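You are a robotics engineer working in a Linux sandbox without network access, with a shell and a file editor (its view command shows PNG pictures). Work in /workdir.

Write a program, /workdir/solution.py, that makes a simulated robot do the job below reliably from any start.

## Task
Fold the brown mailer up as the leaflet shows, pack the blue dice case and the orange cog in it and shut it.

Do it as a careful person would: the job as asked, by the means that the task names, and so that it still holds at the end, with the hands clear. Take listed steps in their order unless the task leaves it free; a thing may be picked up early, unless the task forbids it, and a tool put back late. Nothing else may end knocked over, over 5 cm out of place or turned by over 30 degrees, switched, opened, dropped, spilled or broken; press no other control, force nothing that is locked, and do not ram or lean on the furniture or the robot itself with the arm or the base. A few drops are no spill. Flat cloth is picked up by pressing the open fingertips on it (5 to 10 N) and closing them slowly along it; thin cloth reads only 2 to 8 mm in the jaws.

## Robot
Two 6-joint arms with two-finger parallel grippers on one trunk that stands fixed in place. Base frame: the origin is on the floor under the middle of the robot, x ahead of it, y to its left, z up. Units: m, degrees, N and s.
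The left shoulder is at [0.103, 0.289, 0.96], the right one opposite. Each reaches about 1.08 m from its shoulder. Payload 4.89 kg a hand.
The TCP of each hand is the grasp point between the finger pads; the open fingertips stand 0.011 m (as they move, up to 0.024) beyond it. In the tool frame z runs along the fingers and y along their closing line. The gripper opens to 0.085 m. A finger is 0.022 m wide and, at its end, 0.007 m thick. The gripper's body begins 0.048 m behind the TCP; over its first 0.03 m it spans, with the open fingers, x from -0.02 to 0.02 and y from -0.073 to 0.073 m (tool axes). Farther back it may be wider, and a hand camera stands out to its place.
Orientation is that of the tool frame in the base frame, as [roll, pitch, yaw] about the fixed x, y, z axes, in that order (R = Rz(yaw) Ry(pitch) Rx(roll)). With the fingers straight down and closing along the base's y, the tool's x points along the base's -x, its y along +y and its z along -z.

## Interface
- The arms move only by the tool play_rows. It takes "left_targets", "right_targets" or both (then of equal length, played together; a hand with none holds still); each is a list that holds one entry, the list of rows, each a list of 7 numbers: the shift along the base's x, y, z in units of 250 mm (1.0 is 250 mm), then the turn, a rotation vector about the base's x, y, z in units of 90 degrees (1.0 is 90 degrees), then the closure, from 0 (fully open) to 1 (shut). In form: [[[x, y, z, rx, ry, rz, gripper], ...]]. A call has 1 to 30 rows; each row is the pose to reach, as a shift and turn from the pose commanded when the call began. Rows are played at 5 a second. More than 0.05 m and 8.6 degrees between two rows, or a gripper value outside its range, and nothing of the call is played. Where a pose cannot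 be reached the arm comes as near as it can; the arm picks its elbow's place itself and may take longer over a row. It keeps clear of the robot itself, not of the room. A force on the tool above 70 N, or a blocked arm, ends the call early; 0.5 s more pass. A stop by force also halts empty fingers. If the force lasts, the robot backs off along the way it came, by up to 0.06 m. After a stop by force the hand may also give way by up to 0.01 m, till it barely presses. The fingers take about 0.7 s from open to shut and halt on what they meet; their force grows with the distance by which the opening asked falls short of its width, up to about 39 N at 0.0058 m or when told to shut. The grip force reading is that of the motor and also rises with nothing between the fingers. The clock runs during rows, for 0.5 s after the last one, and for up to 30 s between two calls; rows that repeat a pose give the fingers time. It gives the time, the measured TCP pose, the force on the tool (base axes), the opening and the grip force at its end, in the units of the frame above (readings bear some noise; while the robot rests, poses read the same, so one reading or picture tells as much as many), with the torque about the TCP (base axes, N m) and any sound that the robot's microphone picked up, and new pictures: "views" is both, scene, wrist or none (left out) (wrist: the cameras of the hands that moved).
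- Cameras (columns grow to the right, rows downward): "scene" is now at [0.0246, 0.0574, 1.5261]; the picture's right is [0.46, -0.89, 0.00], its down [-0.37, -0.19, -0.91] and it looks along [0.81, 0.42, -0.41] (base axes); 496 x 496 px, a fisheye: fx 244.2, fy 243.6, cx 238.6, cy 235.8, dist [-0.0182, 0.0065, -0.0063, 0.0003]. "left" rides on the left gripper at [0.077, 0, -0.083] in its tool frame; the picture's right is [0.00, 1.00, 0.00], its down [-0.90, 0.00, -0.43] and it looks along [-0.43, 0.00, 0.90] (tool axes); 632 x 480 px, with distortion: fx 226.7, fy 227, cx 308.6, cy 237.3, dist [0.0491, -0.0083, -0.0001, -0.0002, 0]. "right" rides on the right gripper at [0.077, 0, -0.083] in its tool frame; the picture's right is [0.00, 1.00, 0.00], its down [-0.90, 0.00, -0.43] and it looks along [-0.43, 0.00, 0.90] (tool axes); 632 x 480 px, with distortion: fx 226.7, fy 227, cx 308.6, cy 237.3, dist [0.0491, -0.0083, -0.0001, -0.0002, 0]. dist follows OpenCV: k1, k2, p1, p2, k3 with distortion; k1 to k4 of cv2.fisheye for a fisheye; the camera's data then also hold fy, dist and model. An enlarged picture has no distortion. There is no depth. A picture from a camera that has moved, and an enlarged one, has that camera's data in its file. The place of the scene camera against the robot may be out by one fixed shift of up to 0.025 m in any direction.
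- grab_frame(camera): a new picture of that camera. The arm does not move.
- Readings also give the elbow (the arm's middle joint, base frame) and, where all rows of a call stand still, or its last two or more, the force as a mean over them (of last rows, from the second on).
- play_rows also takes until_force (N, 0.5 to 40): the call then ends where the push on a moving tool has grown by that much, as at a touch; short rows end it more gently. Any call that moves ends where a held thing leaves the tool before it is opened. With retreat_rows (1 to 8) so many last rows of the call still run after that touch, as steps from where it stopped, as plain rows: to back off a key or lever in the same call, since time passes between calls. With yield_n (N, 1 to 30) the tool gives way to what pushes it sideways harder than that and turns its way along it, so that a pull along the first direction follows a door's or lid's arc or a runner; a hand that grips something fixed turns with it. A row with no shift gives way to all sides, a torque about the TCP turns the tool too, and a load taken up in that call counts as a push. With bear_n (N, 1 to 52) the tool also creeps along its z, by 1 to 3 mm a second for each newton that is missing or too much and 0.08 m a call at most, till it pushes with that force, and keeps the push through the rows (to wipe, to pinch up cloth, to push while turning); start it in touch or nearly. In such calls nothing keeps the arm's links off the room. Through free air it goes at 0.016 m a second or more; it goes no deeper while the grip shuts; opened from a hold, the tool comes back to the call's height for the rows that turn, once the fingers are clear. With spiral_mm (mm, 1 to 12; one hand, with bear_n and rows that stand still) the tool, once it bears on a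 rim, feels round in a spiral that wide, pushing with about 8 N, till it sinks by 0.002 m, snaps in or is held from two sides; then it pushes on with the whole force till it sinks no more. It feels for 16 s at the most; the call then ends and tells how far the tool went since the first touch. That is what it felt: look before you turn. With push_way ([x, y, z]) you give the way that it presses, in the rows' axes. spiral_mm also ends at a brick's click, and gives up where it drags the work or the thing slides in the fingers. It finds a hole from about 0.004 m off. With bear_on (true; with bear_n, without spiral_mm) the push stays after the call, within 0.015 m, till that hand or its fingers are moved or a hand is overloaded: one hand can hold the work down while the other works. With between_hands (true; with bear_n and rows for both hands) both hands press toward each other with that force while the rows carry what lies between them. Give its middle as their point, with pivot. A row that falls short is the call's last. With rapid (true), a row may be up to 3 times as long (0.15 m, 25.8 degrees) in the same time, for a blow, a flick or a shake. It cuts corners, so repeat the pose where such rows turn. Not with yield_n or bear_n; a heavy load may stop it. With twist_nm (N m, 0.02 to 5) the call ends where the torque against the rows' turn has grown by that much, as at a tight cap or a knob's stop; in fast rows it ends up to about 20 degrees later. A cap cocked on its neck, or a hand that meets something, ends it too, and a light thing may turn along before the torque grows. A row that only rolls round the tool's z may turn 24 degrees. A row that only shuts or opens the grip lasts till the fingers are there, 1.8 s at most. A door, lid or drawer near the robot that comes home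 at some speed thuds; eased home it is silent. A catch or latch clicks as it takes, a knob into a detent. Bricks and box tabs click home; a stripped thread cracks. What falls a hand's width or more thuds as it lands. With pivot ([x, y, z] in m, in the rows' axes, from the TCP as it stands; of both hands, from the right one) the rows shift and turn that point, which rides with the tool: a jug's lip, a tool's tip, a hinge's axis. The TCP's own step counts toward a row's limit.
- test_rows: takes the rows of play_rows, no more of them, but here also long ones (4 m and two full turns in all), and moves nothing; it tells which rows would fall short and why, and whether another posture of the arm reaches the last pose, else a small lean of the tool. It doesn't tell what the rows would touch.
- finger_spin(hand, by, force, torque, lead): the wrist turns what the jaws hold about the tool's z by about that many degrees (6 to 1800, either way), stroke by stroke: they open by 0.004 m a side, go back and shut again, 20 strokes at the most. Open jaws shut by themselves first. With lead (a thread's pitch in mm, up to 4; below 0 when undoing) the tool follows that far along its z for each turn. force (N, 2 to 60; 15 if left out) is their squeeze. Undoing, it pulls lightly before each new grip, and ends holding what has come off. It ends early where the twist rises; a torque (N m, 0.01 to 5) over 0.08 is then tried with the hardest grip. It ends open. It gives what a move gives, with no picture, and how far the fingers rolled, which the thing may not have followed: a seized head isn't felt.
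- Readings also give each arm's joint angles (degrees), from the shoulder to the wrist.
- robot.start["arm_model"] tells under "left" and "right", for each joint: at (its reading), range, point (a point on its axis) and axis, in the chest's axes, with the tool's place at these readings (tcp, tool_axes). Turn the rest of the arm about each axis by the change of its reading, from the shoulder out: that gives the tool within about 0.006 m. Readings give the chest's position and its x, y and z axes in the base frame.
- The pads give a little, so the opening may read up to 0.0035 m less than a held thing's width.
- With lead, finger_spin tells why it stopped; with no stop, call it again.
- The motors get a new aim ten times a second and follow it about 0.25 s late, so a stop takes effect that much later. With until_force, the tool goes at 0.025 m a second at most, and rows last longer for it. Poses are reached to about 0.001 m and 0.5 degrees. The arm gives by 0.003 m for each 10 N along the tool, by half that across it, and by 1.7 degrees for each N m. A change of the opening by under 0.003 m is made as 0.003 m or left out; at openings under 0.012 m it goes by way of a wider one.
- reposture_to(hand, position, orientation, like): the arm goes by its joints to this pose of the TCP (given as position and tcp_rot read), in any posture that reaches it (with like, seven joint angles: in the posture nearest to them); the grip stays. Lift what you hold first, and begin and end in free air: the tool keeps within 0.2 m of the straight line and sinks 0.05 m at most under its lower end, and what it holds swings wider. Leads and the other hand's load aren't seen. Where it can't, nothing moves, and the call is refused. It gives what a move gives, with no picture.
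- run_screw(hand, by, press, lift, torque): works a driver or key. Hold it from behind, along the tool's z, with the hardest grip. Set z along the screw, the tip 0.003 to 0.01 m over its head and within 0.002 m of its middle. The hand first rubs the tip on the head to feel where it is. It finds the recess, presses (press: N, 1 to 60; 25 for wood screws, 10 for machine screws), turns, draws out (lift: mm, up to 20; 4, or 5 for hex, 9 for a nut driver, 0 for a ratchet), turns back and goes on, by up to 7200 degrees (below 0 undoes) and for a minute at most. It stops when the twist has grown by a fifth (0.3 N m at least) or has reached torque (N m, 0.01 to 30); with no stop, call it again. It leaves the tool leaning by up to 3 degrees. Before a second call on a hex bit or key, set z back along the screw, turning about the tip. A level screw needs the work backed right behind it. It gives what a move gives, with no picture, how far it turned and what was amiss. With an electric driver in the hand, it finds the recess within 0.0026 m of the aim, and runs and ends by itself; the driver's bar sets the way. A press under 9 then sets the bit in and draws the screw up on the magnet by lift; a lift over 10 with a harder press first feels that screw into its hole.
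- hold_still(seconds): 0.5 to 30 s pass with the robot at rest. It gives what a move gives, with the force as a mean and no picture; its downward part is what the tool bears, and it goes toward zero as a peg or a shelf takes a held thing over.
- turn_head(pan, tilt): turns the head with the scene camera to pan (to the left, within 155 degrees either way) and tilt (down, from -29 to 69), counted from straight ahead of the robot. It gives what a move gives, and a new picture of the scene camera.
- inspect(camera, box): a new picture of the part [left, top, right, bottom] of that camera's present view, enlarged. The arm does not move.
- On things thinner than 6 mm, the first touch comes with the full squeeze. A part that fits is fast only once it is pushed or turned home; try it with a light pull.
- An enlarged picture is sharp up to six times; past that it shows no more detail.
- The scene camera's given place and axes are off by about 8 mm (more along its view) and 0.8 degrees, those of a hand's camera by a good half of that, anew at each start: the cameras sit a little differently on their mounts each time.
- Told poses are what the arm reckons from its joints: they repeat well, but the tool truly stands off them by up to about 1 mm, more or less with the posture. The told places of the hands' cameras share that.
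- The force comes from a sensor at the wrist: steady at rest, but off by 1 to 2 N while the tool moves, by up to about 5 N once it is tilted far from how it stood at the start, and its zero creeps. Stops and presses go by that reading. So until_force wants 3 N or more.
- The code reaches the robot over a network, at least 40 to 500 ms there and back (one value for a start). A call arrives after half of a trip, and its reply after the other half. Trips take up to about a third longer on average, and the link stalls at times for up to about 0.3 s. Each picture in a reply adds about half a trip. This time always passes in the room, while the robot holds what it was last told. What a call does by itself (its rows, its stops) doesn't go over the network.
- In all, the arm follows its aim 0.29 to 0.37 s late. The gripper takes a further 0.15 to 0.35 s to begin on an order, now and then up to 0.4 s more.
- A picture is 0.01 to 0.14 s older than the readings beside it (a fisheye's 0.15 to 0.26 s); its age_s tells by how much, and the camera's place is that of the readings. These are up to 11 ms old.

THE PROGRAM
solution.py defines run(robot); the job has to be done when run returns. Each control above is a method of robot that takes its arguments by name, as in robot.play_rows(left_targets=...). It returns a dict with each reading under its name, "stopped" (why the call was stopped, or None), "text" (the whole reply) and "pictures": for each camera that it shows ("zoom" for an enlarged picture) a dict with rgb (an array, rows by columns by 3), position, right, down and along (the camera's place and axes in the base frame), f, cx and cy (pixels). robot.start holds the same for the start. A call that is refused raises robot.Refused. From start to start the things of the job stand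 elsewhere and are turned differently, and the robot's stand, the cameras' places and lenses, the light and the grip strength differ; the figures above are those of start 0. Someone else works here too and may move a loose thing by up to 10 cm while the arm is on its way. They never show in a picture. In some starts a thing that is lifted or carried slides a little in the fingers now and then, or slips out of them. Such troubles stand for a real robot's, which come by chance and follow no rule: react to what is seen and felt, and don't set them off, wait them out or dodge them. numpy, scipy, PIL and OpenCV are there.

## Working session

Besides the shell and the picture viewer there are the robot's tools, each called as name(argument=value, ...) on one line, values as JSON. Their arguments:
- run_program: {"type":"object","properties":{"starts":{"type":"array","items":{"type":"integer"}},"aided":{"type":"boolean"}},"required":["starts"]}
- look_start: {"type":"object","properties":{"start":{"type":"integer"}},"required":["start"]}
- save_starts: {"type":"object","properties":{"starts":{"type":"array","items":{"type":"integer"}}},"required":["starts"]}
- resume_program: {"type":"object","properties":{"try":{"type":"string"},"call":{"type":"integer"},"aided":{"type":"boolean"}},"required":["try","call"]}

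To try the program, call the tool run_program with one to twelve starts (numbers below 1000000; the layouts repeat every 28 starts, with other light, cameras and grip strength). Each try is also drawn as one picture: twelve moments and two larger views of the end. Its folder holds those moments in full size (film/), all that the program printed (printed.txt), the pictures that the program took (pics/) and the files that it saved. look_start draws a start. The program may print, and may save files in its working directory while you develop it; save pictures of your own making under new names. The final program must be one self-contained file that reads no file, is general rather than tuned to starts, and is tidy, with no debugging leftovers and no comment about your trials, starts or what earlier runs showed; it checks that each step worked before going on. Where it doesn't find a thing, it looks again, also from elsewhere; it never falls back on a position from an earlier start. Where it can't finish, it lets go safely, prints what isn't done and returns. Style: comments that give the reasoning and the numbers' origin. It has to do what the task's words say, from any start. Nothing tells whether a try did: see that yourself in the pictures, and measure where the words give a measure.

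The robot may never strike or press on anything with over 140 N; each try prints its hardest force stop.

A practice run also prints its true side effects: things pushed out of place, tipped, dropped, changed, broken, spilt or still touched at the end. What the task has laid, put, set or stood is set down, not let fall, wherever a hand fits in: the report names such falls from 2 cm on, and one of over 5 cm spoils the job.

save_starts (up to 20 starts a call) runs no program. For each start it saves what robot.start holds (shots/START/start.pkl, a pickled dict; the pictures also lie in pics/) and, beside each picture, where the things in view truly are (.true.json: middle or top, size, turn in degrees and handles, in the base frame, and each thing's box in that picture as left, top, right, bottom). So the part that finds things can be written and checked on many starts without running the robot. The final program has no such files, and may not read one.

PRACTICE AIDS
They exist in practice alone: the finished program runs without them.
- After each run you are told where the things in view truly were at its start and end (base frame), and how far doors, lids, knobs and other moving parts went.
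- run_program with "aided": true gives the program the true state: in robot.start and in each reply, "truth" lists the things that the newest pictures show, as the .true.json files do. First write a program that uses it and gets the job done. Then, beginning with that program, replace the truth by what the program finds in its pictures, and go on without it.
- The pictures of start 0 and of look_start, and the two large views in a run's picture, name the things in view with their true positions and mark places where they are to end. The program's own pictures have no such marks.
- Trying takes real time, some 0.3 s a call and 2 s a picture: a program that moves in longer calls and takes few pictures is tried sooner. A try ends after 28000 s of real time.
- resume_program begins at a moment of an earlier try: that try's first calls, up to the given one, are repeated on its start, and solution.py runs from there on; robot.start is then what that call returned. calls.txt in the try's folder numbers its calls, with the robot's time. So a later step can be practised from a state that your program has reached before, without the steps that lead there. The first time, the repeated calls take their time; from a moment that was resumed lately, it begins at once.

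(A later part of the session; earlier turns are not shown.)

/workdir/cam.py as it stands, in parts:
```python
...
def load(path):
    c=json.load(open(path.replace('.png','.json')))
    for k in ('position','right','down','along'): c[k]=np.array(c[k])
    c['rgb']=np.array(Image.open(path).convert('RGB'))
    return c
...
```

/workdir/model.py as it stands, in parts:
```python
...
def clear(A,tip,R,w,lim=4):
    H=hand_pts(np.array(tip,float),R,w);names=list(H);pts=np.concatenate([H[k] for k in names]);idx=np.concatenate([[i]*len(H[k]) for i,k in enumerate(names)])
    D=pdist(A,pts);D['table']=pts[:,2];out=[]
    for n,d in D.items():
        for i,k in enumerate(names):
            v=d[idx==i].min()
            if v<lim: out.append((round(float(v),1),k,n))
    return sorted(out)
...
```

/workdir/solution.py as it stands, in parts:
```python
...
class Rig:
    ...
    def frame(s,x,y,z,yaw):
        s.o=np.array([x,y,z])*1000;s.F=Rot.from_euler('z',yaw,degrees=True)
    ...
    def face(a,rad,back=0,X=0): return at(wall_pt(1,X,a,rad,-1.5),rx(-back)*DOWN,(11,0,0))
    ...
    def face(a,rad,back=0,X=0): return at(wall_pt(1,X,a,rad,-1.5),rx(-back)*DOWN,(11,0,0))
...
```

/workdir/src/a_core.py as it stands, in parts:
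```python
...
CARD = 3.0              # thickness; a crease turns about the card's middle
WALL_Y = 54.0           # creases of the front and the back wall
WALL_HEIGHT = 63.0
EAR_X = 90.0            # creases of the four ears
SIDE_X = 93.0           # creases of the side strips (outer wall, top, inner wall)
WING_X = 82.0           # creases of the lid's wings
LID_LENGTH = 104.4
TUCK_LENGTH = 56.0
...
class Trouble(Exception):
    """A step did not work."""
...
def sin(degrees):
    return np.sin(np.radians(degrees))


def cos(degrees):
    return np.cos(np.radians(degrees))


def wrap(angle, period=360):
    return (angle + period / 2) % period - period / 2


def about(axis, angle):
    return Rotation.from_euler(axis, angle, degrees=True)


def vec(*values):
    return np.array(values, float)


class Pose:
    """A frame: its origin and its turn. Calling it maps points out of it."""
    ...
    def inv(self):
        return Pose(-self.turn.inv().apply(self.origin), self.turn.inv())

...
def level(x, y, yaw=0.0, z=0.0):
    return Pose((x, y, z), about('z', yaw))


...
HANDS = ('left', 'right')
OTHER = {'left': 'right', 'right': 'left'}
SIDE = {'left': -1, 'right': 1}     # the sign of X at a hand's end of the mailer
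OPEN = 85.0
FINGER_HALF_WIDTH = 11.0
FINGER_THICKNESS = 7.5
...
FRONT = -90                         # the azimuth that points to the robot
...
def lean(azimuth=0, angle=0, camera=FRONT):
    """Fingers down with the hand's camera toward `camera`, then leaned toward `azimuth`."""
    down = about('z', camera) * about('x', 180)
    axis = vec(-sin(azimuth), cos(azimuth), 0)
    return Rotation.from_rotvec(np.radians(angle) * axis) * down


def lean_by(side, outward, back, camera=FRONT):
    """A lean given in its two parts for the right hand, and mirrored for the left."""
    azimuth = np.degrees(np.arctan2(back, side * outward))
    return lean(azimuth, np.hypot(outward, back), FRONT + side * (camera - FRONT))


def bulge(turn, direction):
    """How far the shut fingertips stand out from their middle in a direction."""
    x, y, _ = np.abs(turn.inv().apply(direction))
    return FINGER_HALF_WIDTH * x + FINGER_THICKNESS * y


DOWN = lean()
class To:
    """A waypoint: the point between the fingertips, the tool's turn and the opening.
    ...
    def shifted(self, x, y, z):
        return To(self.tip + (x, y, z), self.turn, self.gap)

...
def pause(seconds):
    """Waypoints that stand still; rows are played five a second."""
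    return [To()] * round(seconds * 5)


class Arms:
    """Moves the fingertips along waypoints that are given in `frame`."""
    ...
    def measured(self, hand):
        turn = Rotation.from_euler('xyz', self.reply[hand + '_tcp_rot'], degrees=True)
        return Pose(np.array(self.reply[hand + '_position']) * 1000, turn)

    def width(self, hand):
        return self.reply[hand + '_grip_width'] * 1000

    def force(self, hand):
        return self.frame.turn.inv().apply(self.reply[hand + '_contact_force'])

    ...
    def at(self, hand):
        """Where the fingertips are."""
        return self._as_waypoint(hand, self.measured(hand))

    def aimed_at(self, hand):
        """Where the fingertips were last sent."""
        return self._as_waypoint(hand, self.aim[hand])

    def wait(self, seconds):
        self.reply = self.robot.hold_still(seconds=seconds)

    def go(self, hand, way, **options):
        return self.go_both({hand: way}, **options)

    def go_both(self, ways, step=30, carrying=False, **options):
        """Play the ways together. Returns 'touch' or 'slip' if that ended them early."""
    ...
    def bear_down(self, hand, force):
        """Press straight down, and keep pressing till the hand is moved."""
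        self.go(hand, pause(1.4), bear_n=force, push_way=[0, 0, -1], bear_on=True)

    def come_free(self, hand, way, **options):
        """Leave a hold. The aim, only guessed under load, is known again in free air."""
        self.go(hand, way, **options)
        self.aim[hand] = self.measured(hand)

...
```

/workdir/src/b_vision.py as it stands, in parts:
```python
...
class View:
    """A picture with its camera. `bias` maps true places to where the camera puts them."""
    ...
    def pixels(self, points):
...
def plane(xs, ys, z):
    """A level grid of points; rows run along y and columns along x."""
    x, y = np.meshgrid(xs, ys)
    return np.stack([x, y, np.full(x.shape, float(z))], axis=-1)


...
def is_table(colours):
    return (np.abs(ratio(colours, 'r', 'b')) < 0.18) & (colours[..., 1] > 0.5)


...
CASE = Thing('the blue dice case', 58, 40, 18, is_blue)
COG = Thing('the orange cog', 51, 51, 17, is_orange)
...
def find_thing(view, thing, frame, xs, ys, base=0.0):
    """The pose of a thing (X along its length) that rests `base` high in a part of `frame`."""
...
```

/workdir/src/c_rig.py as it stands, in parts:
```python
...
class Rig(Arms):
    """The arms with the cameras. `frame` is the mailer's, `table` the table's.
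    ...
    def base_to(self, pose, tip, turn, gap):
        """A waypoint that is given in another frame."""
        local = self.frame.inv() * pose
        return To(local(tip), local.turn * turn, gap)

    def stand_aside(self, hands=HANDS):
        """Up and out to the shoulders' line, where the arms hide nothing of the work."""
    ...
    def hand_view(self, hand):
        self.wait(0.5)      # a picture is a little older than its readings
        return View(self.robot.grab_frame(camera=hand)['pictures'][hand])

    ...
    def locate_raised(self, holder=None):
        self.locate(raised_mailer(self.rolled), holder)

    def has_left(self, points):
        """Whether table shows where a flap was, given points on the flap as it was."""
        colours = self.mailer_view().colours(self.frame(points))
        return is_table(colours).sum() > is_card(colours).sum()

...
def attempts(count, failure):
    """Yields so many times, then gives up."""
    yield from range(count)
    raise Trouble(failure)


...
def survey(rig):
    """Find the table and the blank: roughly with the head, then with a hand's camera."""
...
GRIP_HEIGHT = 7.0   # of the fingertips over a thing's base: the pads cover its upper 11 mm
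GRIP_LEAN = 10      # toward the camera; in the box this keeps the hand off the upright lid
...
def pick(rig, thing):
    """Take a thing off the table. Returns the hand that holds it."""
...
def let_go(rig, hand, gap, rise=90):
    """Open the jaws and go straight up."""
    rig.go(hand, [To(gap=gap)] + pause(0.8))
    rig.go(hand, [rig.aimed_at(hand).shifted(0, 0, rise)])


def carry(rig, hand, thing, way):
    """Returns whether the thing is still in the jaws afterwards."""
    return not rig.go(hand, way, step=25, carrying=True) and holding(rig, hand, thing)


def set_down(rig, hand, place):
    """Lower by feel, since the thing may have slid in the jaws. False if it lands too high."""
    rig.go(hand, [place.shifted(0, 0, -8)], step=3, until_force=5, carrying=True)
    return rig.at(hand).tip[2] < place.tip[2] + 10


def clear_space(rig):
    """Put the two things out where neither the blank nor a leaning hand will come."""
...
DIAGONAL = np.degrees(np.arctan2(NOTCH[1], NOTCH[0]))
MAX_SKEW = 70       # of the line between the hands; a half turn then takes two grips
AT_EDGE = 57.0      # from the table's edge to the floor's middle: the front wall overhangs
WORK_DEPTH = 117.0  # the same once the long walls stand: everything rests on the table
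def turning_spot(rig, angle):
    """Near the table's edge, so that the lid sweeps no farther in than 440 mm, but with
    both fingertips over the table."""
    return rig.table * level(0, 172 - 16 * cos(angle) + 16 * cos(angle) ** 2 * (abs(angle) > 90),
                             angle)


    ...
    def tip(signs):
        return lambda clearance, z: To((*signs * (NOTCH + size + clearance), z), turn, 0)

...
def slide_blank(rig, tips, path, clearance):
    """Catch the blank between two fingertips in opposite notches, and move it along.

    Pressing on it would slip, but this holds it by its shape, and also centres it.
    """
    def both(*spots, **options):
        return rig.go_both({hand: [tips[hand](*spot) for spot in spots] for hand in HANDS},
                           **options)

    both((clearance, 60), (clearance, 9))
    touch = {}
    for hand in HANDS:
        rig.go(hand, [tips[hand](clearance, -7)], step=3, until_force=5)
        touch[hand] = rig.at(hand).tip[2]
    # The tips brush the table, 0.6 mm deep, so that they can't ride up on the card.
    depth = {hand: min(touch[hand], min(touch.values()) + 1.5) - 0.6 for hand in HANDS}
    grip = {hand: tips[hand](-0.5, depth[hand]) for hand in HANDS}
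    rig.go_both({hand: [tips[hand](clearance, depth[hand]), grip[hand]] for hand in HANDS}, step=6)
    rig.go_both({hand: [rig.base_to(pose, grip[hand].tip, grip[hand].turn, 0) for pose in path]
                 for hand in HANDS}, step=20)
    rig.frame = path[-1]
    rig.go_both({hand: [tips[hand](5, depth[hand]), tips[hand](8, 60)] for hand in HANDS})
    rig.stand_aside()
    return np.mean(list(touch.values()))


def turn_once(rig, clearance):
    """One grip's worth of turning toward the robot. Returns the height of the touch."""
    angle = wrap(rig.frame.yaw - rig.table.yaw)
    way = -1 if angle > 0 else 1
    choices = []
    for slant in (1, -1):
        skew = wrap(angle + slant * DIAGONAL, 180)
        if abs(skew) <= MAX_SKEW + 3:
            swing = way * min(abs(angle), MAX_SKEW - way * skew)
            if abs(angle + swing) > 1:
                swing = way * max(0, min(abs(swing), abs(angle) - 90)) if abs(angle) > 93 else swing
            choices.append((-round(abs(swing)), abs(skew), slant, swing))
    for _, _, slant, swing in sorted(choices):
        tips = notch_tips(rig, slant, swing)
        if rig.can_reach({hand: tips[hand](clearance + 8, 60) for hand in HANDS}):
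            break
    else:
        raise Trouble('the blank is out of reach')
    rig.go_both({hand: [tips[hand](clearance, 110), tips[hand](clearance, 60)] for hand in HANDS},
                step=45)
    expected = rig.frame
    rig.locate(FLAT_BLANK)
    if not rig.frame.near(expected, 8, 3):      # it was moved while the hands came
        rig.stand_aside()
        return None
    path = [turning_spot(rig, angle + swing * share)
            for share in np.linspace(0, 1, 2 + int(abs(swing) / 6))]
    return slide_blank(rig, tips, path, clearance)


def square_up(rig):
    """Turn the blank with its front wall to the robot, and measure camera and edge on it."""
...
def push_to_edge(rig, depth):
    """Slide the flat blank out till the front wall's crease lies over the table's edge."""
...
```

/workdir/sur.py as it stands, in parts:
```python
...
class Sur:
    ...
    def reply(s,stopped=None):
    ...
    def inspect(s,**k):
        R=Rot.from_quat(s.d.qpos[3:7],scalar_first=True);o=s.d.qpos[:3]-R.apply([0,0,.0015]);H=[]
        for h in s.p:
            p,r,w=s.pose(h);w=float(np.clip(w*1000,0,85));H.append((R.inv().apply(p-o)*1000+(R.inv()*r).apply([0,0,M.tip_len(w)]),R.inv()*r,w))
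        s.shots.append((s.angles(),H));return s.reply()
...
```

```bash
cd /workdir/src && python3 - <<'E'
s=open('c_rig.py').read()
s=s.replace("""    return rig.table * level(0, 172 - 16 * cos(angle) + 16 * cos(angle) ** 2 * (abs(angle) > 90),
                             angle)
""","""    return rig.table * level(0, np.interp(abs(angle), (0, 90, 180), (156, 172, 205)), angle)
""")
s=s.replace("""        if abs(skew) <= MAX_SKEW + 3:
            swing = way * min(abs(angle), MAX_SKEW - way * skew)
            if abs(angle + swing) > 1:
                swing = way * max(0, min(abs(swing), abs(angle) - 90)) if abs(angle) > 93 else swing
""","""        if abs(skew) < MAX_SKEW + 4:
            swing = way * np.clip(MAX_SKEW - way * skew, 0, abs(angle))
""")
s=s.replace("MAX_SKEW = 70       # of the line between the hands; a half turn then takes two grips","MAX_SKEW = 90 - DIAGONAL    # of the line between the hands; a half turn then takes two grips")
s=s.replace("""        rig.go(hand, [tips[hand](clearance, -7)], step=3, until_force=5)
        touch[hand] = rig.at(hand).tip[2]
    # The tips brush the table, 0.6 mm deep, so that they can't ride up on the card.
    depth = {hand: min(touch[hand], min(touch.values()) + 1.5) - 0.6 for hand in HANDS}
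""","""        if rig.go(hand, [tips[hand](clearance, -9)], step=3, until_force=5):
            touch[hand] = rig.at(hand).tip[2]
    if not touch:
        raise Trouble('the table is not felt beside the blank')
    # The tips brush the table, so that they can't ride up on the card. One that is out
    # past the table's edge stays just above it.
    table = min(touch.values())
    depth = {hand: min(touch.get(hand, np.inf), table + 1.5) - 0.6 for hand in HANDS}
""")
s=s.replace("    return np.mean(list(touch.values()))","    return np.mean(list(depth.values())) + 0.6")
open('c_rig.py','w').write(s)
E
cat > d_fold.py <<'E'
# ------------------------------------------------------- the front and back walls

FRONT_WALL, BACK_WALL = -1, 1       # the sign of Y
LEADING_EDGE = (FINGER_HALF_WIDTH, 0, 0)    # of the fingertips, on the camera's side
TRAILING_EDGE = (-FINGER_HALF_WIDTH, 0, 0)


def wall_point(wall, x, angle, radius, inward=0.0):
    """A point on a long wall that stands at `angle`; the lid continues the back wall."""
    return vec(x, wall * (WALL_Y + radius * cos(angle) - inward * sin(angle)),
               CARD / 2 + radius * sin(angle) + inward * cos(angle))


def under_lid(angle):
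    """The right fingertip under the tuck, reaching in from the side. The hand rights
    itself as the lid comes over."""
    x = np.interp(angle, (100, 130), (60, 30))
    return To(wall_point(BACK_WALL, x, angle, 195, -13),
              lean(0, np.interp(angle, (80, 125), (56, 0))), 0)


def behind_back_wall(angle, radius, back=0, x=0):
    """The right fingertip on the back wall's outside, the hand leaning `back`."""
    return To(wall_point(BACK_WALL, x, angle, radius, -CARD / 2), lean(90, back), 0,
              by=LEADING_EDGE)


def before_front_wall(angle, x, press=0.0):
    """The right fingers' flank under the front wall's rim, from 65 degrees on the tip on
    its face. Low down the hand leans less, or its camera would meet the robot's plate."""
    turn = lean(FRONT, np.interp(angle, (30, 65), (15, 25)))
    if angle > 65:
        return To(wall_point(FRONT_WALL, x, angle, 50, -CARD / 2), turn, 0, by=TRAILING_EDGE)
    up_the_flank = np.interp(angle, (0, 65), (24, 15))
    return To(wall_point(FRONT_WALL, x, angle, WALL_HEIGHT, -CARD / 2) + (0, press, 0), turn, 0,
              by=np.add(TRAILING_EDGE, (0, 0, -up_the_flank)))


def seesaw(rig):
    """Press the overhanging front wall down, so that the lid rises and a finger gets under
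    it. Then hold the floor and bend the back wall up. Returns whether the lid came along."""
    def on_front_wall(z):
        return To((-25, -100, z), lean(180, 25), 0,
                  by=(-FINGER_HALF_WIDTH, FINGER_THICKNESS, 0))

    rig.go_both({'left': [on_front_wall(60), on_front_wall(8)],
                 'right': [To((200, 200, 110), lean(0, 35), 0), To((130, 245, 34), lean(0, 56))]},
                step=45)
    rig.go('left', [on_front_wall(-12)], step=3)
    rig.go('right', [To((60, 245, 32))], step=20)
    rig.go('left', [on_front_wall(0), on_front_wall(8)], step=4)
    rig.go('left', [on_front_wall(25), To((-45, 12, 45))], step=35)
    rig.go('left', [To((-45, 12, 10))], step=10)
    rig.bear_down('left', 30)
    rig.go('right', [under_lid(angle) for angle in range(20, 81, 10)], step=35)
    risen = rig.has_left(plane(np.arange(-125.0, -100, 4), np.arange(165.0, 190, 4), CARD))
    rig.go('right', [under_lid(angle) for angle in range(70, 29, -10)]
           + [under_lid(30).shifted(70, 0, 0), To((190, 150, 170), lean(0, 20))], step=45)
    return risen


def start_long_walls(rig):
    """Bend both long walls part of the way up, while the front wall overhangs."""
    for attempt in attempts(3, 'the back wall could not be raised'):
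        push_to_edge(rig, AT_EDGE - 5 * attempt)
        risen = seesaw(rig)
        if risen:
            # The flank presses 3 mm into the rim, for friction to take the wall along.
            beside = before_front_wall(0, 40, press=-12)
            rig.go('right', [To((150, -130, 110), beside.turn), beside.shifted(0, 0, 40), beside],
                   step=45)
            rig.go('right', [before_front_wall(angle, 40, 3) for angle in range(0, 31, 5)], step=6)
            rig.go('right', [before_front_wall(angle, 40, max(0, 6 - angle / 10))
                             for angle in range(40, 121, 10)], step=12)
            rig.go('right', [before_front_wall(angle, 40) for angle in (100, 80, 66)]
                   + [before_front_wall(66, 40).shifted(20, -25, 0), To((150, -130, 110))], step=25)
        rig.come_free('left', [To((-45, 12, 25)), To((-90, -5, 70)), To((-200, -5, 110))])
        if risen:
            return
        rig.stand_aside()


def crease_wall(rig, wall, on_wall):
    """Bend a long wall on to 157 degrees and keep it there, so that it comes to rest upright.

    The arm gives under the load, so the angle is read from where the fingertip really is.
    """
    asked = 166
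    rig.go('right', [on_wall(angle) for angle in (147, 153, 159, asked)] + pause(1.6), step=6)
    for _ in range(4):
        now = rig.at('right')
        _, y, z = now.tip + now.turn.apply(np.multiply(LEADING_EDGE, wall))
        reached = np.degrees(np.arctan2(z - CARD / 2, wall * y - WALL_Y)) - 0.7
        if reached > 155:
            break
        asked += min(6, 0.6 * (157 - reached))
        rig.go('right', [on_wall(asked)] + pause(1))
    rig.wait(3)
    return rig.force('right')[2]


def set_long_walls(rig):
    """Overbend the back wall, then the front wall; the left hand stands on its side strip."""
    rig.go('left', [To((-190, 0, 70), lean(180, 20, 180), 70), To((-180, 0, 13))])
    rig.bear_down('left', 35)

    # Low on the wall the finger would not get past the half-raised lid, so it first brings
    # the lid over, then slides down to the wall, which alone is to take the load.
    rig.go('right', [To((190, 150, 170), lean(0, 20), 0), under_lid(27).shifted(70, 0, 0),
                     under_lid(27)] + [under_lid(angle) for angle in range(45, 136, 10)], step=40)
    rig.go('right', [behind_back_wall(133, 170, 8, 20), behind_back_wall(130, 120, 20),
                     behind_back_wall(124, 52, 25)], step=35)
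    rig.go('right', [behind_back_wall(130, 52, 25), behind_back_wall(136, 52, 20.5),
                     behind_back_wall(142, 52, 16)], step=6)
    crease_wall(rig, BACK_WALL, lambda angle: behind_back_wall(angle, 52, 10))
    rig.go('right', [behind_back_wall(145, 52, 15), behind_back_wall(124, 52, 25),
                     behind_back_wall(126, 120, 20)]
           + [behind_back_wall(angle, 205) for angle in (126, 120, 110, 100, 90, 80)]
           + [behind_back_wall(80, 205).shifted(0, 10, 60)], step=35)

    start = before_front_wall(66, 0)
    rig.go('right', [To((200, 100, 260)), To((150, -130, 130), start.turn),
                     start.shifted(0, -35, 50), start.shifted(0, -35, -8)], step=45)
    rig.go('right', [before_front_wall(angle, 0) for angle in range(70, 141, 10)], step=12)
    crease_wall(rig, FRONT_WALL, lambda angle: before_front_wall(angle, 0))
    rig.go('right', [before_front_wall(angle, 0) for angle in range(150, 69, -20)]
           + [before_front_wall(70, 0).shifted(30, -20, 70), To((230, -60, 150), DOWN)], step=25)
    rig.come_free('left', [To((-185, 0, 30)), To((-230, -30, 150))])


# ------------------------------------------------------------ holding the mailer

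def pinch_front_wall(rig, hand, height=9):
    """Take the front wall between the jaws, near the hand's own end. Their flat pads also
    square the mailer to the hand."""
    side = SIDE[hand]
    turn = lean(90 - 90 * side, 12, 90 - 90 * side)
    x = side * (36 + 0.2 * height)
    rig.go(hand, [To((side * 65, -60, 115), turn, 40), To((x + side * 4, -57, height + 16)),
                  To((x, -WALL_Y, height), gap=14)], step=45)
    rig.go(hand, [To(gap=0)] + pause(0.4))


def hold(rig, hand, height=9, move_to=None):
    """Pinch the front wall, slide the mailer to a place if asked, and press it on the table."""
    for _ in attempts(3, 'the front wall could not be held'):
        pinch_front_wall(rig, hand, height)
        if move_to is not None:
            grip = rig.aimed_at(hand)
            rig.go(hand, [rig.base_to(move_to, grip.tip, grip.turn, 0)], step=20)
            rig.frame = move_to
        rig.bear_down(hand, 22)
        if rig.at(hand).tip[2] > height - 4:    # empty jaws would have sunk on
            return
        release(rig, hand)
        rig.locate_raised()


def release(rig, hand):
    side = SIDE[hand]
    rig.come_free(hand, [To(rig.at(hand).tip + (0, 0, 3)), To(gap=30)] + pause(0.4)
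                  + [To((side * 65, -58, 115)), To((side * 230, -50, 150))])


# ------------------------------------------------------------------- the ears

def fold_ear(rig, hand, wall):
    """Sweep an ear in to 165 degrees, after which it rests at about 90.

    The sweep begins at -55, since overbending a wall bends its ears back.
    """
    side = SIDE[hand]

    def on_ear(angle, clear=0):
        outward = vec(side * sin(angle), wall * cos(angle), 0)
        along = vec(side * cos(angle), -wall * sin(angle), 0)
        stages = (-30, 30, 100, 168)
        if wall == BACK_WALL:
            # The lid and its wing stand above this ear, so the hand leans round them.
            turn = lean_by(side, np.interp(angle, stages, (40, 44, 38, 8)),
                           np.interp(angle, stages, (28, 24, -15, -30)),
                           np.interp(angle, stages, (8, -4, -36, -85)))
            crease = vec(side * EAR_X, WALL_Y + CARD / 2, 9 + bulge(turn, (0, 0, 1)))
            half = bulge(turn, outward)
        else:
            # The fingers' flank does the pushing, and their backs are 2.5 mm thicker there.
            turn = lean_by(side, np.interp(angle, stages, (5, 10, 10, 10)), 0)
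            crease = vec(side * EAR_X, -WALL_Y, 33)
            half = FINGER_HALF_WIDTH * abs(cos(angle)) + (FINGER_THICKNESS + 2.5) * abs(sin(angle))
        return To(crease + 33 * along + (CARD / 2 + clear + half) * outward, turn, 0)

    if wall == BACK_WALL:
        start = on_ear(-55, 10)
        way = [To((side * 215, 40, 110), DOWN, 0), start.shifted(side * 90, 25, 55),
               start.shifted(side * 40, 25, 10), start.shifted(0, 10, 0), start]
    else:
        start = on_ear(-55, 8)
        way = [start.shifted(side * 30, 0, 70), start.shifted(0, 0, 40), start]
    rig.go(hand, way, step=45)
    rig.go(hand, [on_ear(angle) for angle in (*np.linspace(-55, 90, 11), *np.linspace(100, 165, 6))]
           + pause(2), step=12)
    rig.go(hand, [on_ear(165, 12)] + pause(0.6))
    rig.go(hand, [on_ear(angle) for angle in (140, 120, 90, 70)]
           + [on_ear(70).shifted(side * 50, 0, 60)], step=20)


def fold_ears(rig):
    rig.locate_raised()
    hold(rig, 'left', move_to=rig.table * level(0, WORK_DEPTH))
    for hand in ('right', 'left'):
        if hand == 'left':
            hold(rig, 'right')
            release(rig, 'left')
        rig.locate_raised(OTHER[hand])
        for wall in (BACK_WALL, FRONT_WALL):
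            fold_ear(rig, hand, wall)


# ------------------------------------------------------------- the side walls

def under_strip(side, angle, y):
    """A fingertip on the outside of a straight side strip that stands at `angle`."""
    radius = np.interp(angle, (12, 45), (112, 116))
    off = np.interp(angle, (12, 45), (10, CARD / 2))
    point = (side * (SIDE_X + radius * cos(angle) + off * sin(angle)), y,
             CARD / 2 + radius * sin(angle) - off * cos(angle))
    return To(point, lean_by(side, np.interp(angle, (50, 98), (50, 0)), 0), 0,
              by=(0, side * FINGER_THICKNESS, 0))


def get_under_strip(rig, hand):
    """The holding hand tips the mailer back by 25 degrees, which lifts the strip's front
    corner by 45 mm; this hand's finger goes under it. Returns whether the hold lasted."""
    side, holder = SIDE[hand], OTHER[hand]
    grip, heel = rig.at(holder).shifted(0, 0, -3), vec(0, WALL_Y + 1, 0)
    grip.turn = rig.aimed_at(holder).turn

    def tipped(angle):
        turn = about('x', -angle)
        return To(heel + turn.apply(grip.tip - heel), turn * grip.turn)

    under = under_strip(side, 14, -36)
    rig.go(hand, [To((side * 250, -36, 70), under.turn, 0), To((side * 248, -36, 9))], step=45)
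    slipped = rig.go(holder, [tipped(angle) for angle in (0, 6, 12, 18, 25)], step=12,
                     carrying=True)
    if not slipped:
        rig.go(hand, [To((side * 211, -36, 9))], step=15)
        slipped = rig.go_both({holder: [tipped(angle) for angle in (18, 12, 6, 0)],
                               hand: pause(0.6) + [under]}, step=12, carrying=True)
    if not slipped:
        rig.bear_down(holder, 22)
    return not slipped


def roll_strip(rig, hand):
    """Stand the strip up, roll its inner wall over and down, and squeeze it against the
    outer wall till the tabs drop into the floor. Returns whether they clicked."""
    side, y = SIDE[hand], -10
    outside = SIDE_X + CARD / 2

    def over_the_top(angle):
        """One finger on the inner wall, `angle` from upright; the other backs the outer wall."""
        top = min(90, 0.55 * angle)     # the 6.7 mm wide top takes this share of the bend
        x = SIDE_X - 6.7 * sin(top) - 48 * sin(angle) + CARD / 2 * cos(angle)
        z = 64.7 + 6.7 * cos(top) + 48 * cos(angle) + CARD / 2 * sin(angle)
        x += np.interp(angle, (80, 100), (FINGER_THICKNESS, 0))     # from the tip's outer edge on
        slack = np.interp(angle, (90, 130, 170), (12, 3, 0))
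        gap = min(1, angle / 60) * (outside + slack - x)
        return To((side * (x + gap / 2), y, z), DOWN, gap)

    def squeeze(inward, x, z):
        """The inner pad's lower edge at (x, z). The hand leans inward, so that this edge
        alone bears on the wall: a flat pad's friction would keep the tabs from dropping."""
        gap = (outside - x + 37 * sin(inward)) / cos(inward)        # the pads are 37 mm long
        return To((side * (x + gap / 2 * cos(inward)), y, z + gap / 2 * sin(inward)),
                  lean_by(side, -inward, 0), gap)

    rig.go(hand, [under_strip(side, angle, np.interp(angle, (30, 70), (-36, y)))
                  for angle in np.linspace(20, 98, 14)], step=16)
    rig.go(hand, [over_the_top(angle) for angle in (20, *range(30, 151, 15))], step=10)
    rig.heard = ''
    stroke = ((6, 63, 18), (12, 67, 12), (12, 71, 11), (12, 75, 11.5), (12, 79, 12), (10, 82, 12),
              (8, 85, 12), (5, 86.5, 12), (5, 86.5, 12), (5, 86.5, 10.5), (5, 86.5, 9))
    rig.go(hand, [squeeze(*stage) for stage in stroke] + pause(0.4), step=2)
    clicked = 'click' in rig.heard

    # Let go, and press the wall's top level.
    rig.go(hand, [To(turn=DOWN, gap=30), To(), To((side * 89.5, y, 80))], step=20)
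    if clicked:
        rig.go(hand, [To(gap=0)] + pause(0.4) + [To((side * 89.5, y, 71))])
        rig.go(hand, [To((side * 89.5, y, 58))], step=3, until_force=20)
    rig.go(hand, [To((side * 89.5, y, 95)), To((side * 230, -40, 150))])
    return clicked


def fold_side(rig, hand):
    """Fold and lock the side wall at this hand's end; the other hand already holds."""
    holder = OTHER[hand]
    for _ in attempts(4, f'no finger got under the {hand} side strip'):
        rig.locate_raised(holder)
        if get_under_strip(rig, hand):
            break
        rig.go(hand, [rig.aimed_at(hand).shifted(SIDE[hand] * 50, 0, 0)])
        release(rig, holder)
        rig.stand_aside()
        rig.locate_raised()
        hold(rig, holder, move_to=rig.table * level(0, WORK_DEPTH))
    rig.locate_raised(holder)
    if not roll_strip(rig, hand):
        raise Trouble(f'the tabs of the {hand} side wall did not click')
    rig.rolled.add(hand)


def fold_sides(rig):
    fold_side(rig, 'left')
    rig.locate_raised('right')
    hold(rig, 'left')
    release(rig, 'right')
    fold_side(rig, 'right')
    release(rig, 'left')
    rig.stand_aside()


E
cat > e_shut.py <<'E'
# -------------------------------------------------------------------- packing

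HAND_Y = -4.0       # where the gripper fits between the front wall and the upright lid
CLEAR_X = 72.0      # things stay within this, out of the way of the lid's wings


def look_inside(rig, hand, thing):
    """The pose of a thing in the mailer, in the mailer's frame, or None."""
    rig.go(hand, [To((0, 0, 130), lean(FRONT, 5), OPEN)], step=45)
    pose = find_thing(rig.hand_view(hand), thing, rig.frame,
                      np.arange(-95.0, 95), np.arange(-60.0, 60), CARD)
    return None if pose is None else rig.frame.inv() * pose


def put_in(rig, thing, x):
    """Set a thing down in the mailer, at X = x. Returns the hand and where the thing lies."""
    turn = lean(FRONT, GRIP_LEAN)
    for _ in attempts(4, f'{thing.name} could not be put in'):
        rig.locate_raised()
        hand = pick(rig, thing)
        side = SIDE[hand]
        # It is carried low, and rises over the wall only at the end.
        if carry(rig, hand, thing, [rig.aimed_at(hand).shifted(0, 0, 15),
                                    To((side * 210, HAND_Y, 22), turn)]):
            rig.locate_raised(hand)
            if carry(rig, hand, thing, [To((side * 170, HAND_Y, 88), turn), To((x, HAND_Y, 88))]):
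                # It may have slid in the jaws.
                held = find_thing(rig.hand_view(hand), thing, rig.frame, np.arange(-95.0, 95),
                                  np.arange(-70.0, 60), 88 - GRIP_HEIGHT)
                slid = 0 if held is None else rig.frame.inv()(held.origin)[1] - HAND_Y
                place = To((x, HAND_Y + np.clip(-slid, -8, 6), CARD + GRIP_HEIGHT))
                rig.go(hand, [place.shifted(0, 0, 78)])
                if not rig.go(hand, [place.shifted(0, 0, 15)], step=5, until_force=8,
                              carrying=True):
                    set_down(rig, hand, place)
        let_go(rig, hand, thing.width + 6, rise=max(0, 110 - rig.at(hand).tip[2]))
        pose = look_inside(rig, hand, thing)
        if pose is not None:
            return hand, pose
        rig.stand_aside()


def half_extent(thing, pose):
    """Half of what a thing takes up along the mailer's X and Y."""
    if thing.round:
        return vec(thing.length, thing.width) / 2
    c, s = abs(cos(pose.yaw)), abs(sin(pose.yaw))
    return vec(thing.length * c + thing.width * s, thing.length * s + thing.width * c) / 2


def pack(rig):
    """The open gripper fits only near the box's middle. So the case is put there and pushed
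    to an end with the shut fingers, which makes room for the cog."""
    hand, case = put_in(rig, CASE, 0)
    for attempt in attempts(3, 'the dice case could not be pushed aside'):
        x, y, _ = case.origin
        side = np.sign(x) if abs(x) > 10 else SIDE[hand]
        half = half_extent(CASE, case)[0]
        if side * x + half > CLEAR_X - 7:
            break
        # The fingers' backs stand 13 mm out from their middle.
        y = np.clip(y, -12, 0)
        start = To((x - side * (half + 22), y, 110), lean(FRONT, GRIP_LEAN), 0)
        rig.go(hand, [start] + pause(0.6) + [start.shifted(0, 0, -75)])
        if not rig.go(hand, [start.shifted(0, 0, -99)], step=5, until_force=8):
            rig.go(hand, [To((side * (CLEAR_X - 2 * half - 13), y, 11))], step=5, until_force=8)
        rig.go(hand, [rig.aimed_at(hand).shifted(-side * 5, 0, 0),
                      rig.aimed_at(hand).shifted(-side * 5, 0, 100)])
        rig.stand_aside([hand])
        rig.locate_raised()
        case = look_inside(rig, hand, CASE)
        if case is None:
            raise Trouble('the dice case is no longer to be seen in the mailer')
    rig.stand_aside([hand])
    hand, _ = put_in(rig, COG, -side * 15)
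    rig.stand_aside([hand])


# -------------------------------------------------------------------- the lid

LID_HINGE = vec(0, WALL_Y, CARD / 2 + WALL_HEIGHT)


def fold_wing(rig, hand):
    """Sweep a wing of the upright lid in to 168 degrees, after which it rests at about 90."""
    side = SIDE[hand]

    def on_wing(angle, clear=0):
        outward = vec(side * sin(angle), cos(angle), 0)
        along = vec(side * cos(angle), -sin(angle), 0)
        turn = lean_by(side, 45, np.interp(angle, (0, 40, 120, 160), (12, 0, 0, -8)))
        off = CARD / 2 + clear + bulge(turn, outward)
        return To(vec(side * WING_X, WALL_Y, 90) + 30 * along + off * outward, turn, 0)

    start = on_wing(0, 10)
    rig.go(hand, [To((side * 200, 40, 150), start.turn, 0), start.shifted(side * 70, 0, 30), start],
           step=45)
    rig.go(hand, [on_wing(angle) for angle in (*range(0, 91, 15), *range(100, 169, 17))]
           + pause(3.6), step=12)
    rig.go(hand, [on_wing(angle) for angle in (140, 115, 90, 70)]
           + [on_wing(70).shifted(side * 70, 0, 50), To((side * 230, -20, 170))], step=20)


def fold_wings(rig):
    for hand in HANDS:
        holder = OTHER[hand]
        rig.locate_raised()
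        hold(rig, holder, height=38, move_to=rig.table * level(0, WORK_DEPTH))
        xs, zs = np.meshgrid(SIDE[hand] * np.arange(108.0, 128, 3), np.arange(112.0, 140, 3))
        for _ in attempts(3, f'the {hand} wing of the lid could not be folded'):
            rig.locate_raised(holder)
            fold_wing(rig, hand)
            if rig.has_left(np.stack([xs, np.full(xs.shape, WALL_Y), zs], axis=-1)):
                break
        release(rig, holder)


def lid_point(lid, radius):
    """On the outside of the lid, which is `lid` degrees from upright."""
    return LID_HINGE + (0, CARD / 2 * cos(lid) - radius * sin(lid),
                        CARD / 2 * sin(lid) + radius * cos(lid))


def tuck_point(lid, tuck, radius):
    """On the outside of the tuck, which is bent `tuck` degrees against the lid."""
    crease = LID_HINGE + (0, -LID_LENGTH * sin(lid), LID_LENGTH * cos(lid))
    return crease + lid_point(lid + tuck, radius) - LID_HINGE


def hold_end(rig, hand):
    """Stand one finger on a side wall's top, out of the lid's way."""
    side, gap = SIDE[hand], 30
    on_top = To((side * 91, 5, 72), lean_by(side, 42, 0), gap, by=(0, side * gap / 2, 0))
    rig.go(hand, [on_top.shifted(side * 30, 0, 48), on_top], step=45)
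    rig.bear_down(hand, 30)


def crease_tuck(rig, hand):
    """A push on the tuck's face would only tip the lid. A push down on its rim buckles the
    crease instead. The jaws stand askew, to meet the rim over 35 mm of Y."""
    side = SIDE[hand]

    def on_rim(lid, tuck, above=0):
        return To(tuck_point(lid, tuck, TUCK_LENGTH) + (0, 0, above),
                  lean(camera=FRONT + side * 30), 20)

    rig.go(hand, [To((side * 170, 20, 250), on_rim(0, 0).turn, 20), on_rim(0, 0, 25),
                  on_rim(0, 0, 4)], step=45)
    rig.go(hand, [on_rim(0, 0, -3), on_rim(4, 1.5, -3.5), on_rim(8, 4, -3.5)], step=5)
    rig.go(hand, [on_rim(10, 10, -8), on_rim(11, 20, -7), on_rim(12, 35, -5)], step=4)
    rig.go(hand, [on_rim(13, 50, -3), on_rim(14, 65, -3), on_rim(15, 76, -3)] + pause(2.4), step=8)
    rig.go(hand, [on_rim(10, 60), on_rim(5, 35, 10), on_rim(3, 30, 25)], step=15)


def close_lid(rig, hand):
    """The open jaws straddle lid and tuck, and so set both angles: the tuck has to be bent
    past 105 degrees when its rim passes the front wall. The rear finger presses the lid home."""
    gap, radius = 62, 34

    def jaws(point, forward, finger):
        """The front (-1) or the rear (1) pad's lower edge on a point."""
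        return To(point - finger * gap / 2 * vec(0, cos(forward), sin(forward)),
                  lean(FRONT, forward, 90 - 90 * SIDE[hand]), gap)

    def astride(lid, tuck):
        if lid + tuck < 90:     # the tuck still points up, so the tip's front edge touches
            return jaws(tuck_point(lid, tuck, radius + FINGER_THICKNESS)
                        + (0, FINGER_THICKNESS, 0), 0, -1)
        # The lean at which the rear finger just meets the lid.
        depth = radius * sin(tuck) + CARD / 2 * (1 - cos(tuck))
        return jaws(tuck_point(lid, tuck, radius),
                    max(0, lid - np.degrees(np.arccos(depth / gap))), -1)

    def on_lid(lid, at=58):
        return jaws(lid_point(lid, at), 11, 1)

    start = astride(2, 45)
    rig.go(hand, [start.shifted(0, 0, 45), start.shifted(0, 0, 12), start], step=12)
    stages = ((10, 50), (15, 60), (17, 72), (18, 85), (20, 100), (35, 107), (48, 111), (54, 113),
              (60, 113), (64, 112), (68, 110))
    rig.go(hand, [astride(*stage) for stage in stages] + pause(0.4), step=8)
    # The tuck is in. Sliding forward takes the front finger out over the front wall.
    rig.go(hand, [on_lid(70, 48), on_lid(72)], step=5)
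    rig.go(hand, [on_lid(lid) for lid in (77, 82, 86, 90, 93, 96)] + pause(2), step=4)
    rig.go(hand, [on_lid(80), on_lid(80).shifted(0, 0, 70), To((SIDE[hand] * 230, -20, 200))])


def lid_is_down(rig, hand):
    """Seen from one end, a lid that has sprung up hides the table beyond the other end."""
    side = SIDE[hand]
    rig.go(hand, [To((side * 200, 0, 170), lean(camera=90 - 90 * side), OPEN)], step=45)
    view = rig.hand_view(hand)
    corner = np.array([[lid_point(lid, radius) - (side * 80, 0, 0) for lid in range(74, 81)]
                       for radius in range(85, 101, 3)])
    colours = view.colours(rig.frame(corner))
    return is_table(colours).mean() > 0.7


def shut(rig):
    fold_wings(rig)
    rig.locate_raised()
    hold_end(rig, 'left')
    rig.locate_raised('left')
    crease_tuck(rig, 'right')
    close_lid(rig, 'right')
    leaving = rig.at('left')
    rig.come_free('left', [leaving.shifted(0, 0, 10), leaving.shifted(-60, 0, 80)])
    rig.stand_aside(['left'])
    rig.locate_raised()
    if not lid_is_down(rig, 'right'):
        raise Trouble('the lid does not stay shut')


# -------------------------------------------------------------------- the job

def fold(rig):
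    survey(rig)
    clear_space(rig)
    square_up(rig)
    start_long_walls(rig)
    rig.locate_raised()
    set_long_walls(rig)
    fold_ears(rig)
    fold_sides(rig)


def withdraw(rig):
    """Let go of whatever is held and take both hands clear."""
    for hand in HANDS:
        rig.aim[hand] = rig.measured(hand)
        let_go(rig, hand, min(OPEN, rig.width(hand) + 12), rise=60)
    rig.stand_aside()


def run(robot):
    rig = Rig(robot)
    to_do = [('folding the mailer', fold), ('packing it', pack), ('shutting it', shut)]
    try:
        while to_do:
            to_do[0][1](rig)
            to_do.pop(0)
        rig.stand_aside()
        print('The mailer is folded, packed and shut.')
    except (Trouble, robot.Refused) as trouble:
        print(f'Stopped, because {trouble}. Not done: {", ".join(name for name, _ in to_do)}.')
        try:
            withdraw(rig)
        except (Trouble, robot.Refused) as trouble:
            print(f'The hands could not be taken clear: {trouble}.')
E
cat > dev.py <<'E'


# ======== development wrapper (not part of the final program)
import sys, json, pickle
_L=open('log.txt','w')
def _log(*a): print(*a,file=_L);_L.flush()
SNAP=set('seesaw start_long_walls crease_wall set_long_walls fold_ear get_under_strip roll_strip fold_wing crease_tuck close_lid hold'.split())
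_st={'aided':False,'rig':None,'n':0}
def _r(v,n=1): return np.round(v,n).tolist()
def _truth(o,label=''):
    T=o.get('truth') or [];rig=_st['rig']
    if not T or rig is None: return
    sh=lambda k:''.join(w[0] for w in k.split()).upper()
    A={sh(t['name'][13:]):t['now'] for t in T if 'now' in t}
    P=[f"{t['name'].split()[-1]}{_r(rig.frame.inv()(np.array(t['centre'])*1000),0)}/{wrap(t['yaw']-rig.frame.yaw):.0f}"+(f"/t{t['tilt']}" if t.get('tilt') else '') for t in T if t['name'] in('brown mailer',)+(('blue dice case','orange cog') if label!='snap' else ())]
    _log('     #',' '.join(f'{k}={v:.0f}' for k,v in sorted(A.items()) if abs(v)>=1),*P)
class _Proxy:
    def __init__(s,r): s.r=r;s.start=r.start;s.Refused=r.Refused
    def __getattr__(s,n):
        f=getattr(s.r,n)
        def g(**k):
            _st['n']+=1
            try: o=f(**k)
            except Exception as e: _log('   REFUSED',n,e);raise
            extra=[l for l in o['text'].split('\n') if l and not l.startswith(('left_','right_','chest','head','time_s','left joints','right joints'))]
            if extra and n in('play_rows','test_rows','hold_still'): _log('   !',[e[:170] for e in extra])
            if n in('inspect','grab_frame'): _st['last']=o;_log('   pic',_st['n'],n,k.get('camera'))
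            return o
        return g
def _caller():
    f=sys._getframe(2)
    while f.f_code.co_name in('go','go_both','bear_down','come_free','both','carry','_go','<lambda>'): f=f.f_back
    return f.f_code.co_name,f.f_lineno
_go0=Arms.go_both
def _go(s,ways,**k):
    _st['rig']=s;name,line=_caller();out=_go0(s,ways,**k)
    _log(f"{_st['n']} {name}:{line} t={s.reply['time_s']:.0f}",out or '',*[f"| {h[0]} {_r(s.at(h).tip)} F{_r(s.force(h))} w{s.width(h):.1f}" for h in ways])
    if _st['aided'] and name in SNAP:
        u,v=View(s.wide,s.bias).pixels(s.frame([[0,40,30]]));_st['n']+=1
        _truth(s.robot.r.inspect(camera='scene',box=[int(u[0]-62),int(v[0]-62),int(u[0]+62),int(v[0]+62)]),'snap')
    return out
Arms.go_both=_go
def _wrap(name,show):
    f=globals()[name]
    def g(*a,**k):
        out=f(*a,**k);_log('  >',name,show(a,out));return out
    globals()[name]=g
def _p(p): return None if p is None else (_r(p.origin),round(p.yaw,1))
for _n in('fit_mailer','find_table','search_mailer'): _wrap(_n,lambda a,o:_p(o))
def _thing(a,o):
    t=[t for t in _st['last'].get('truth') or [] if t['name'] in a[1].name]
    return a[1].name,_p(o),[(t['centre'],t['yaw'],t.get('tilt')) for t in t]
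_wrap('find_thing',_thing)
_wrap('calibrate_head',lambda a,o:(o,_r(a[0].bias(a[1].origin)-a[1].origin),_r(np.degrees(a[0].bias.turn.as_rotvec()),2)))
for _n in('crease_wall','lid_is_down','seesaw','roll_strip','get_under_strip'): _wrap(_n,lambda a,o:o)
_loc0=Rig.locate
def _loc(s,*a,**k):
    before=s.frame;_loc0(s,*a,**k);_log('  > locate moved',_p(before.inv()*s.frame));_truth(_st['last'])
Rig.locate=_loc
def _step(name):
    f=globals()[name]
    def g(rig,*a,**k):
        _log('==',name,a,'after call',_st['n'],'STATE',json.dumps([[*_r(p.origin,2),*_r(p.turn.as_rotvec(),6)] for p in(rig.frame,rig.table,rig.bias)]));return f(rig,*a,**k)
    globals()[name]=g
for _n in'survey clear_space square_up start_long_walls set_long_walls fold_ears fold_side pack shut'.split(): _step(_n)
def _restore(robot,state,rolled=()):
    rig=Rig(robot);rig.frame,rig.table,rig.bias=[Pose(v[:3],Rotation.from_rotvec(v[3:])) for v in state];rig.rolled=set(rolled)
    for h in HANDS:
        if rig.gap[h]<2.5: rig.gap[h]=0
    return rig
_run0=run
def run(robot):
    _st['aided']='truth' in robot.start
    try: (globals().get('experiment') or _run0)(_Proxy(robot))
    except Exception:
        import traceback;print(traceback.format_exc()[-900:]);_log(traceback.format_exc())
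E
cat > /workdir/mk.sh <<'E'
#!/bin/bash
# ./mk.sh            final program;   ./mk.sh dev [extra.py]   with the logging wrapper
cd /workdir; cat src/a_core.py src/b_vision.py src/c_rig.py src/d_fold.py src/e_shut.py > solution.py
if [ "$1" = dev ]; then cat src/dev.py $2 >> solution.py; fi
python3 -m py_compile solution.py
E
cd /workdir; mkdir -p old; mv e?.py o?.py opt.py old/; ./mk.sh dev; wc -l solution.py; python3 -m pyflakes solution.py 2>&1 | head
```

```text
1549 solution.py
python3.13: No module named pyflakes
```

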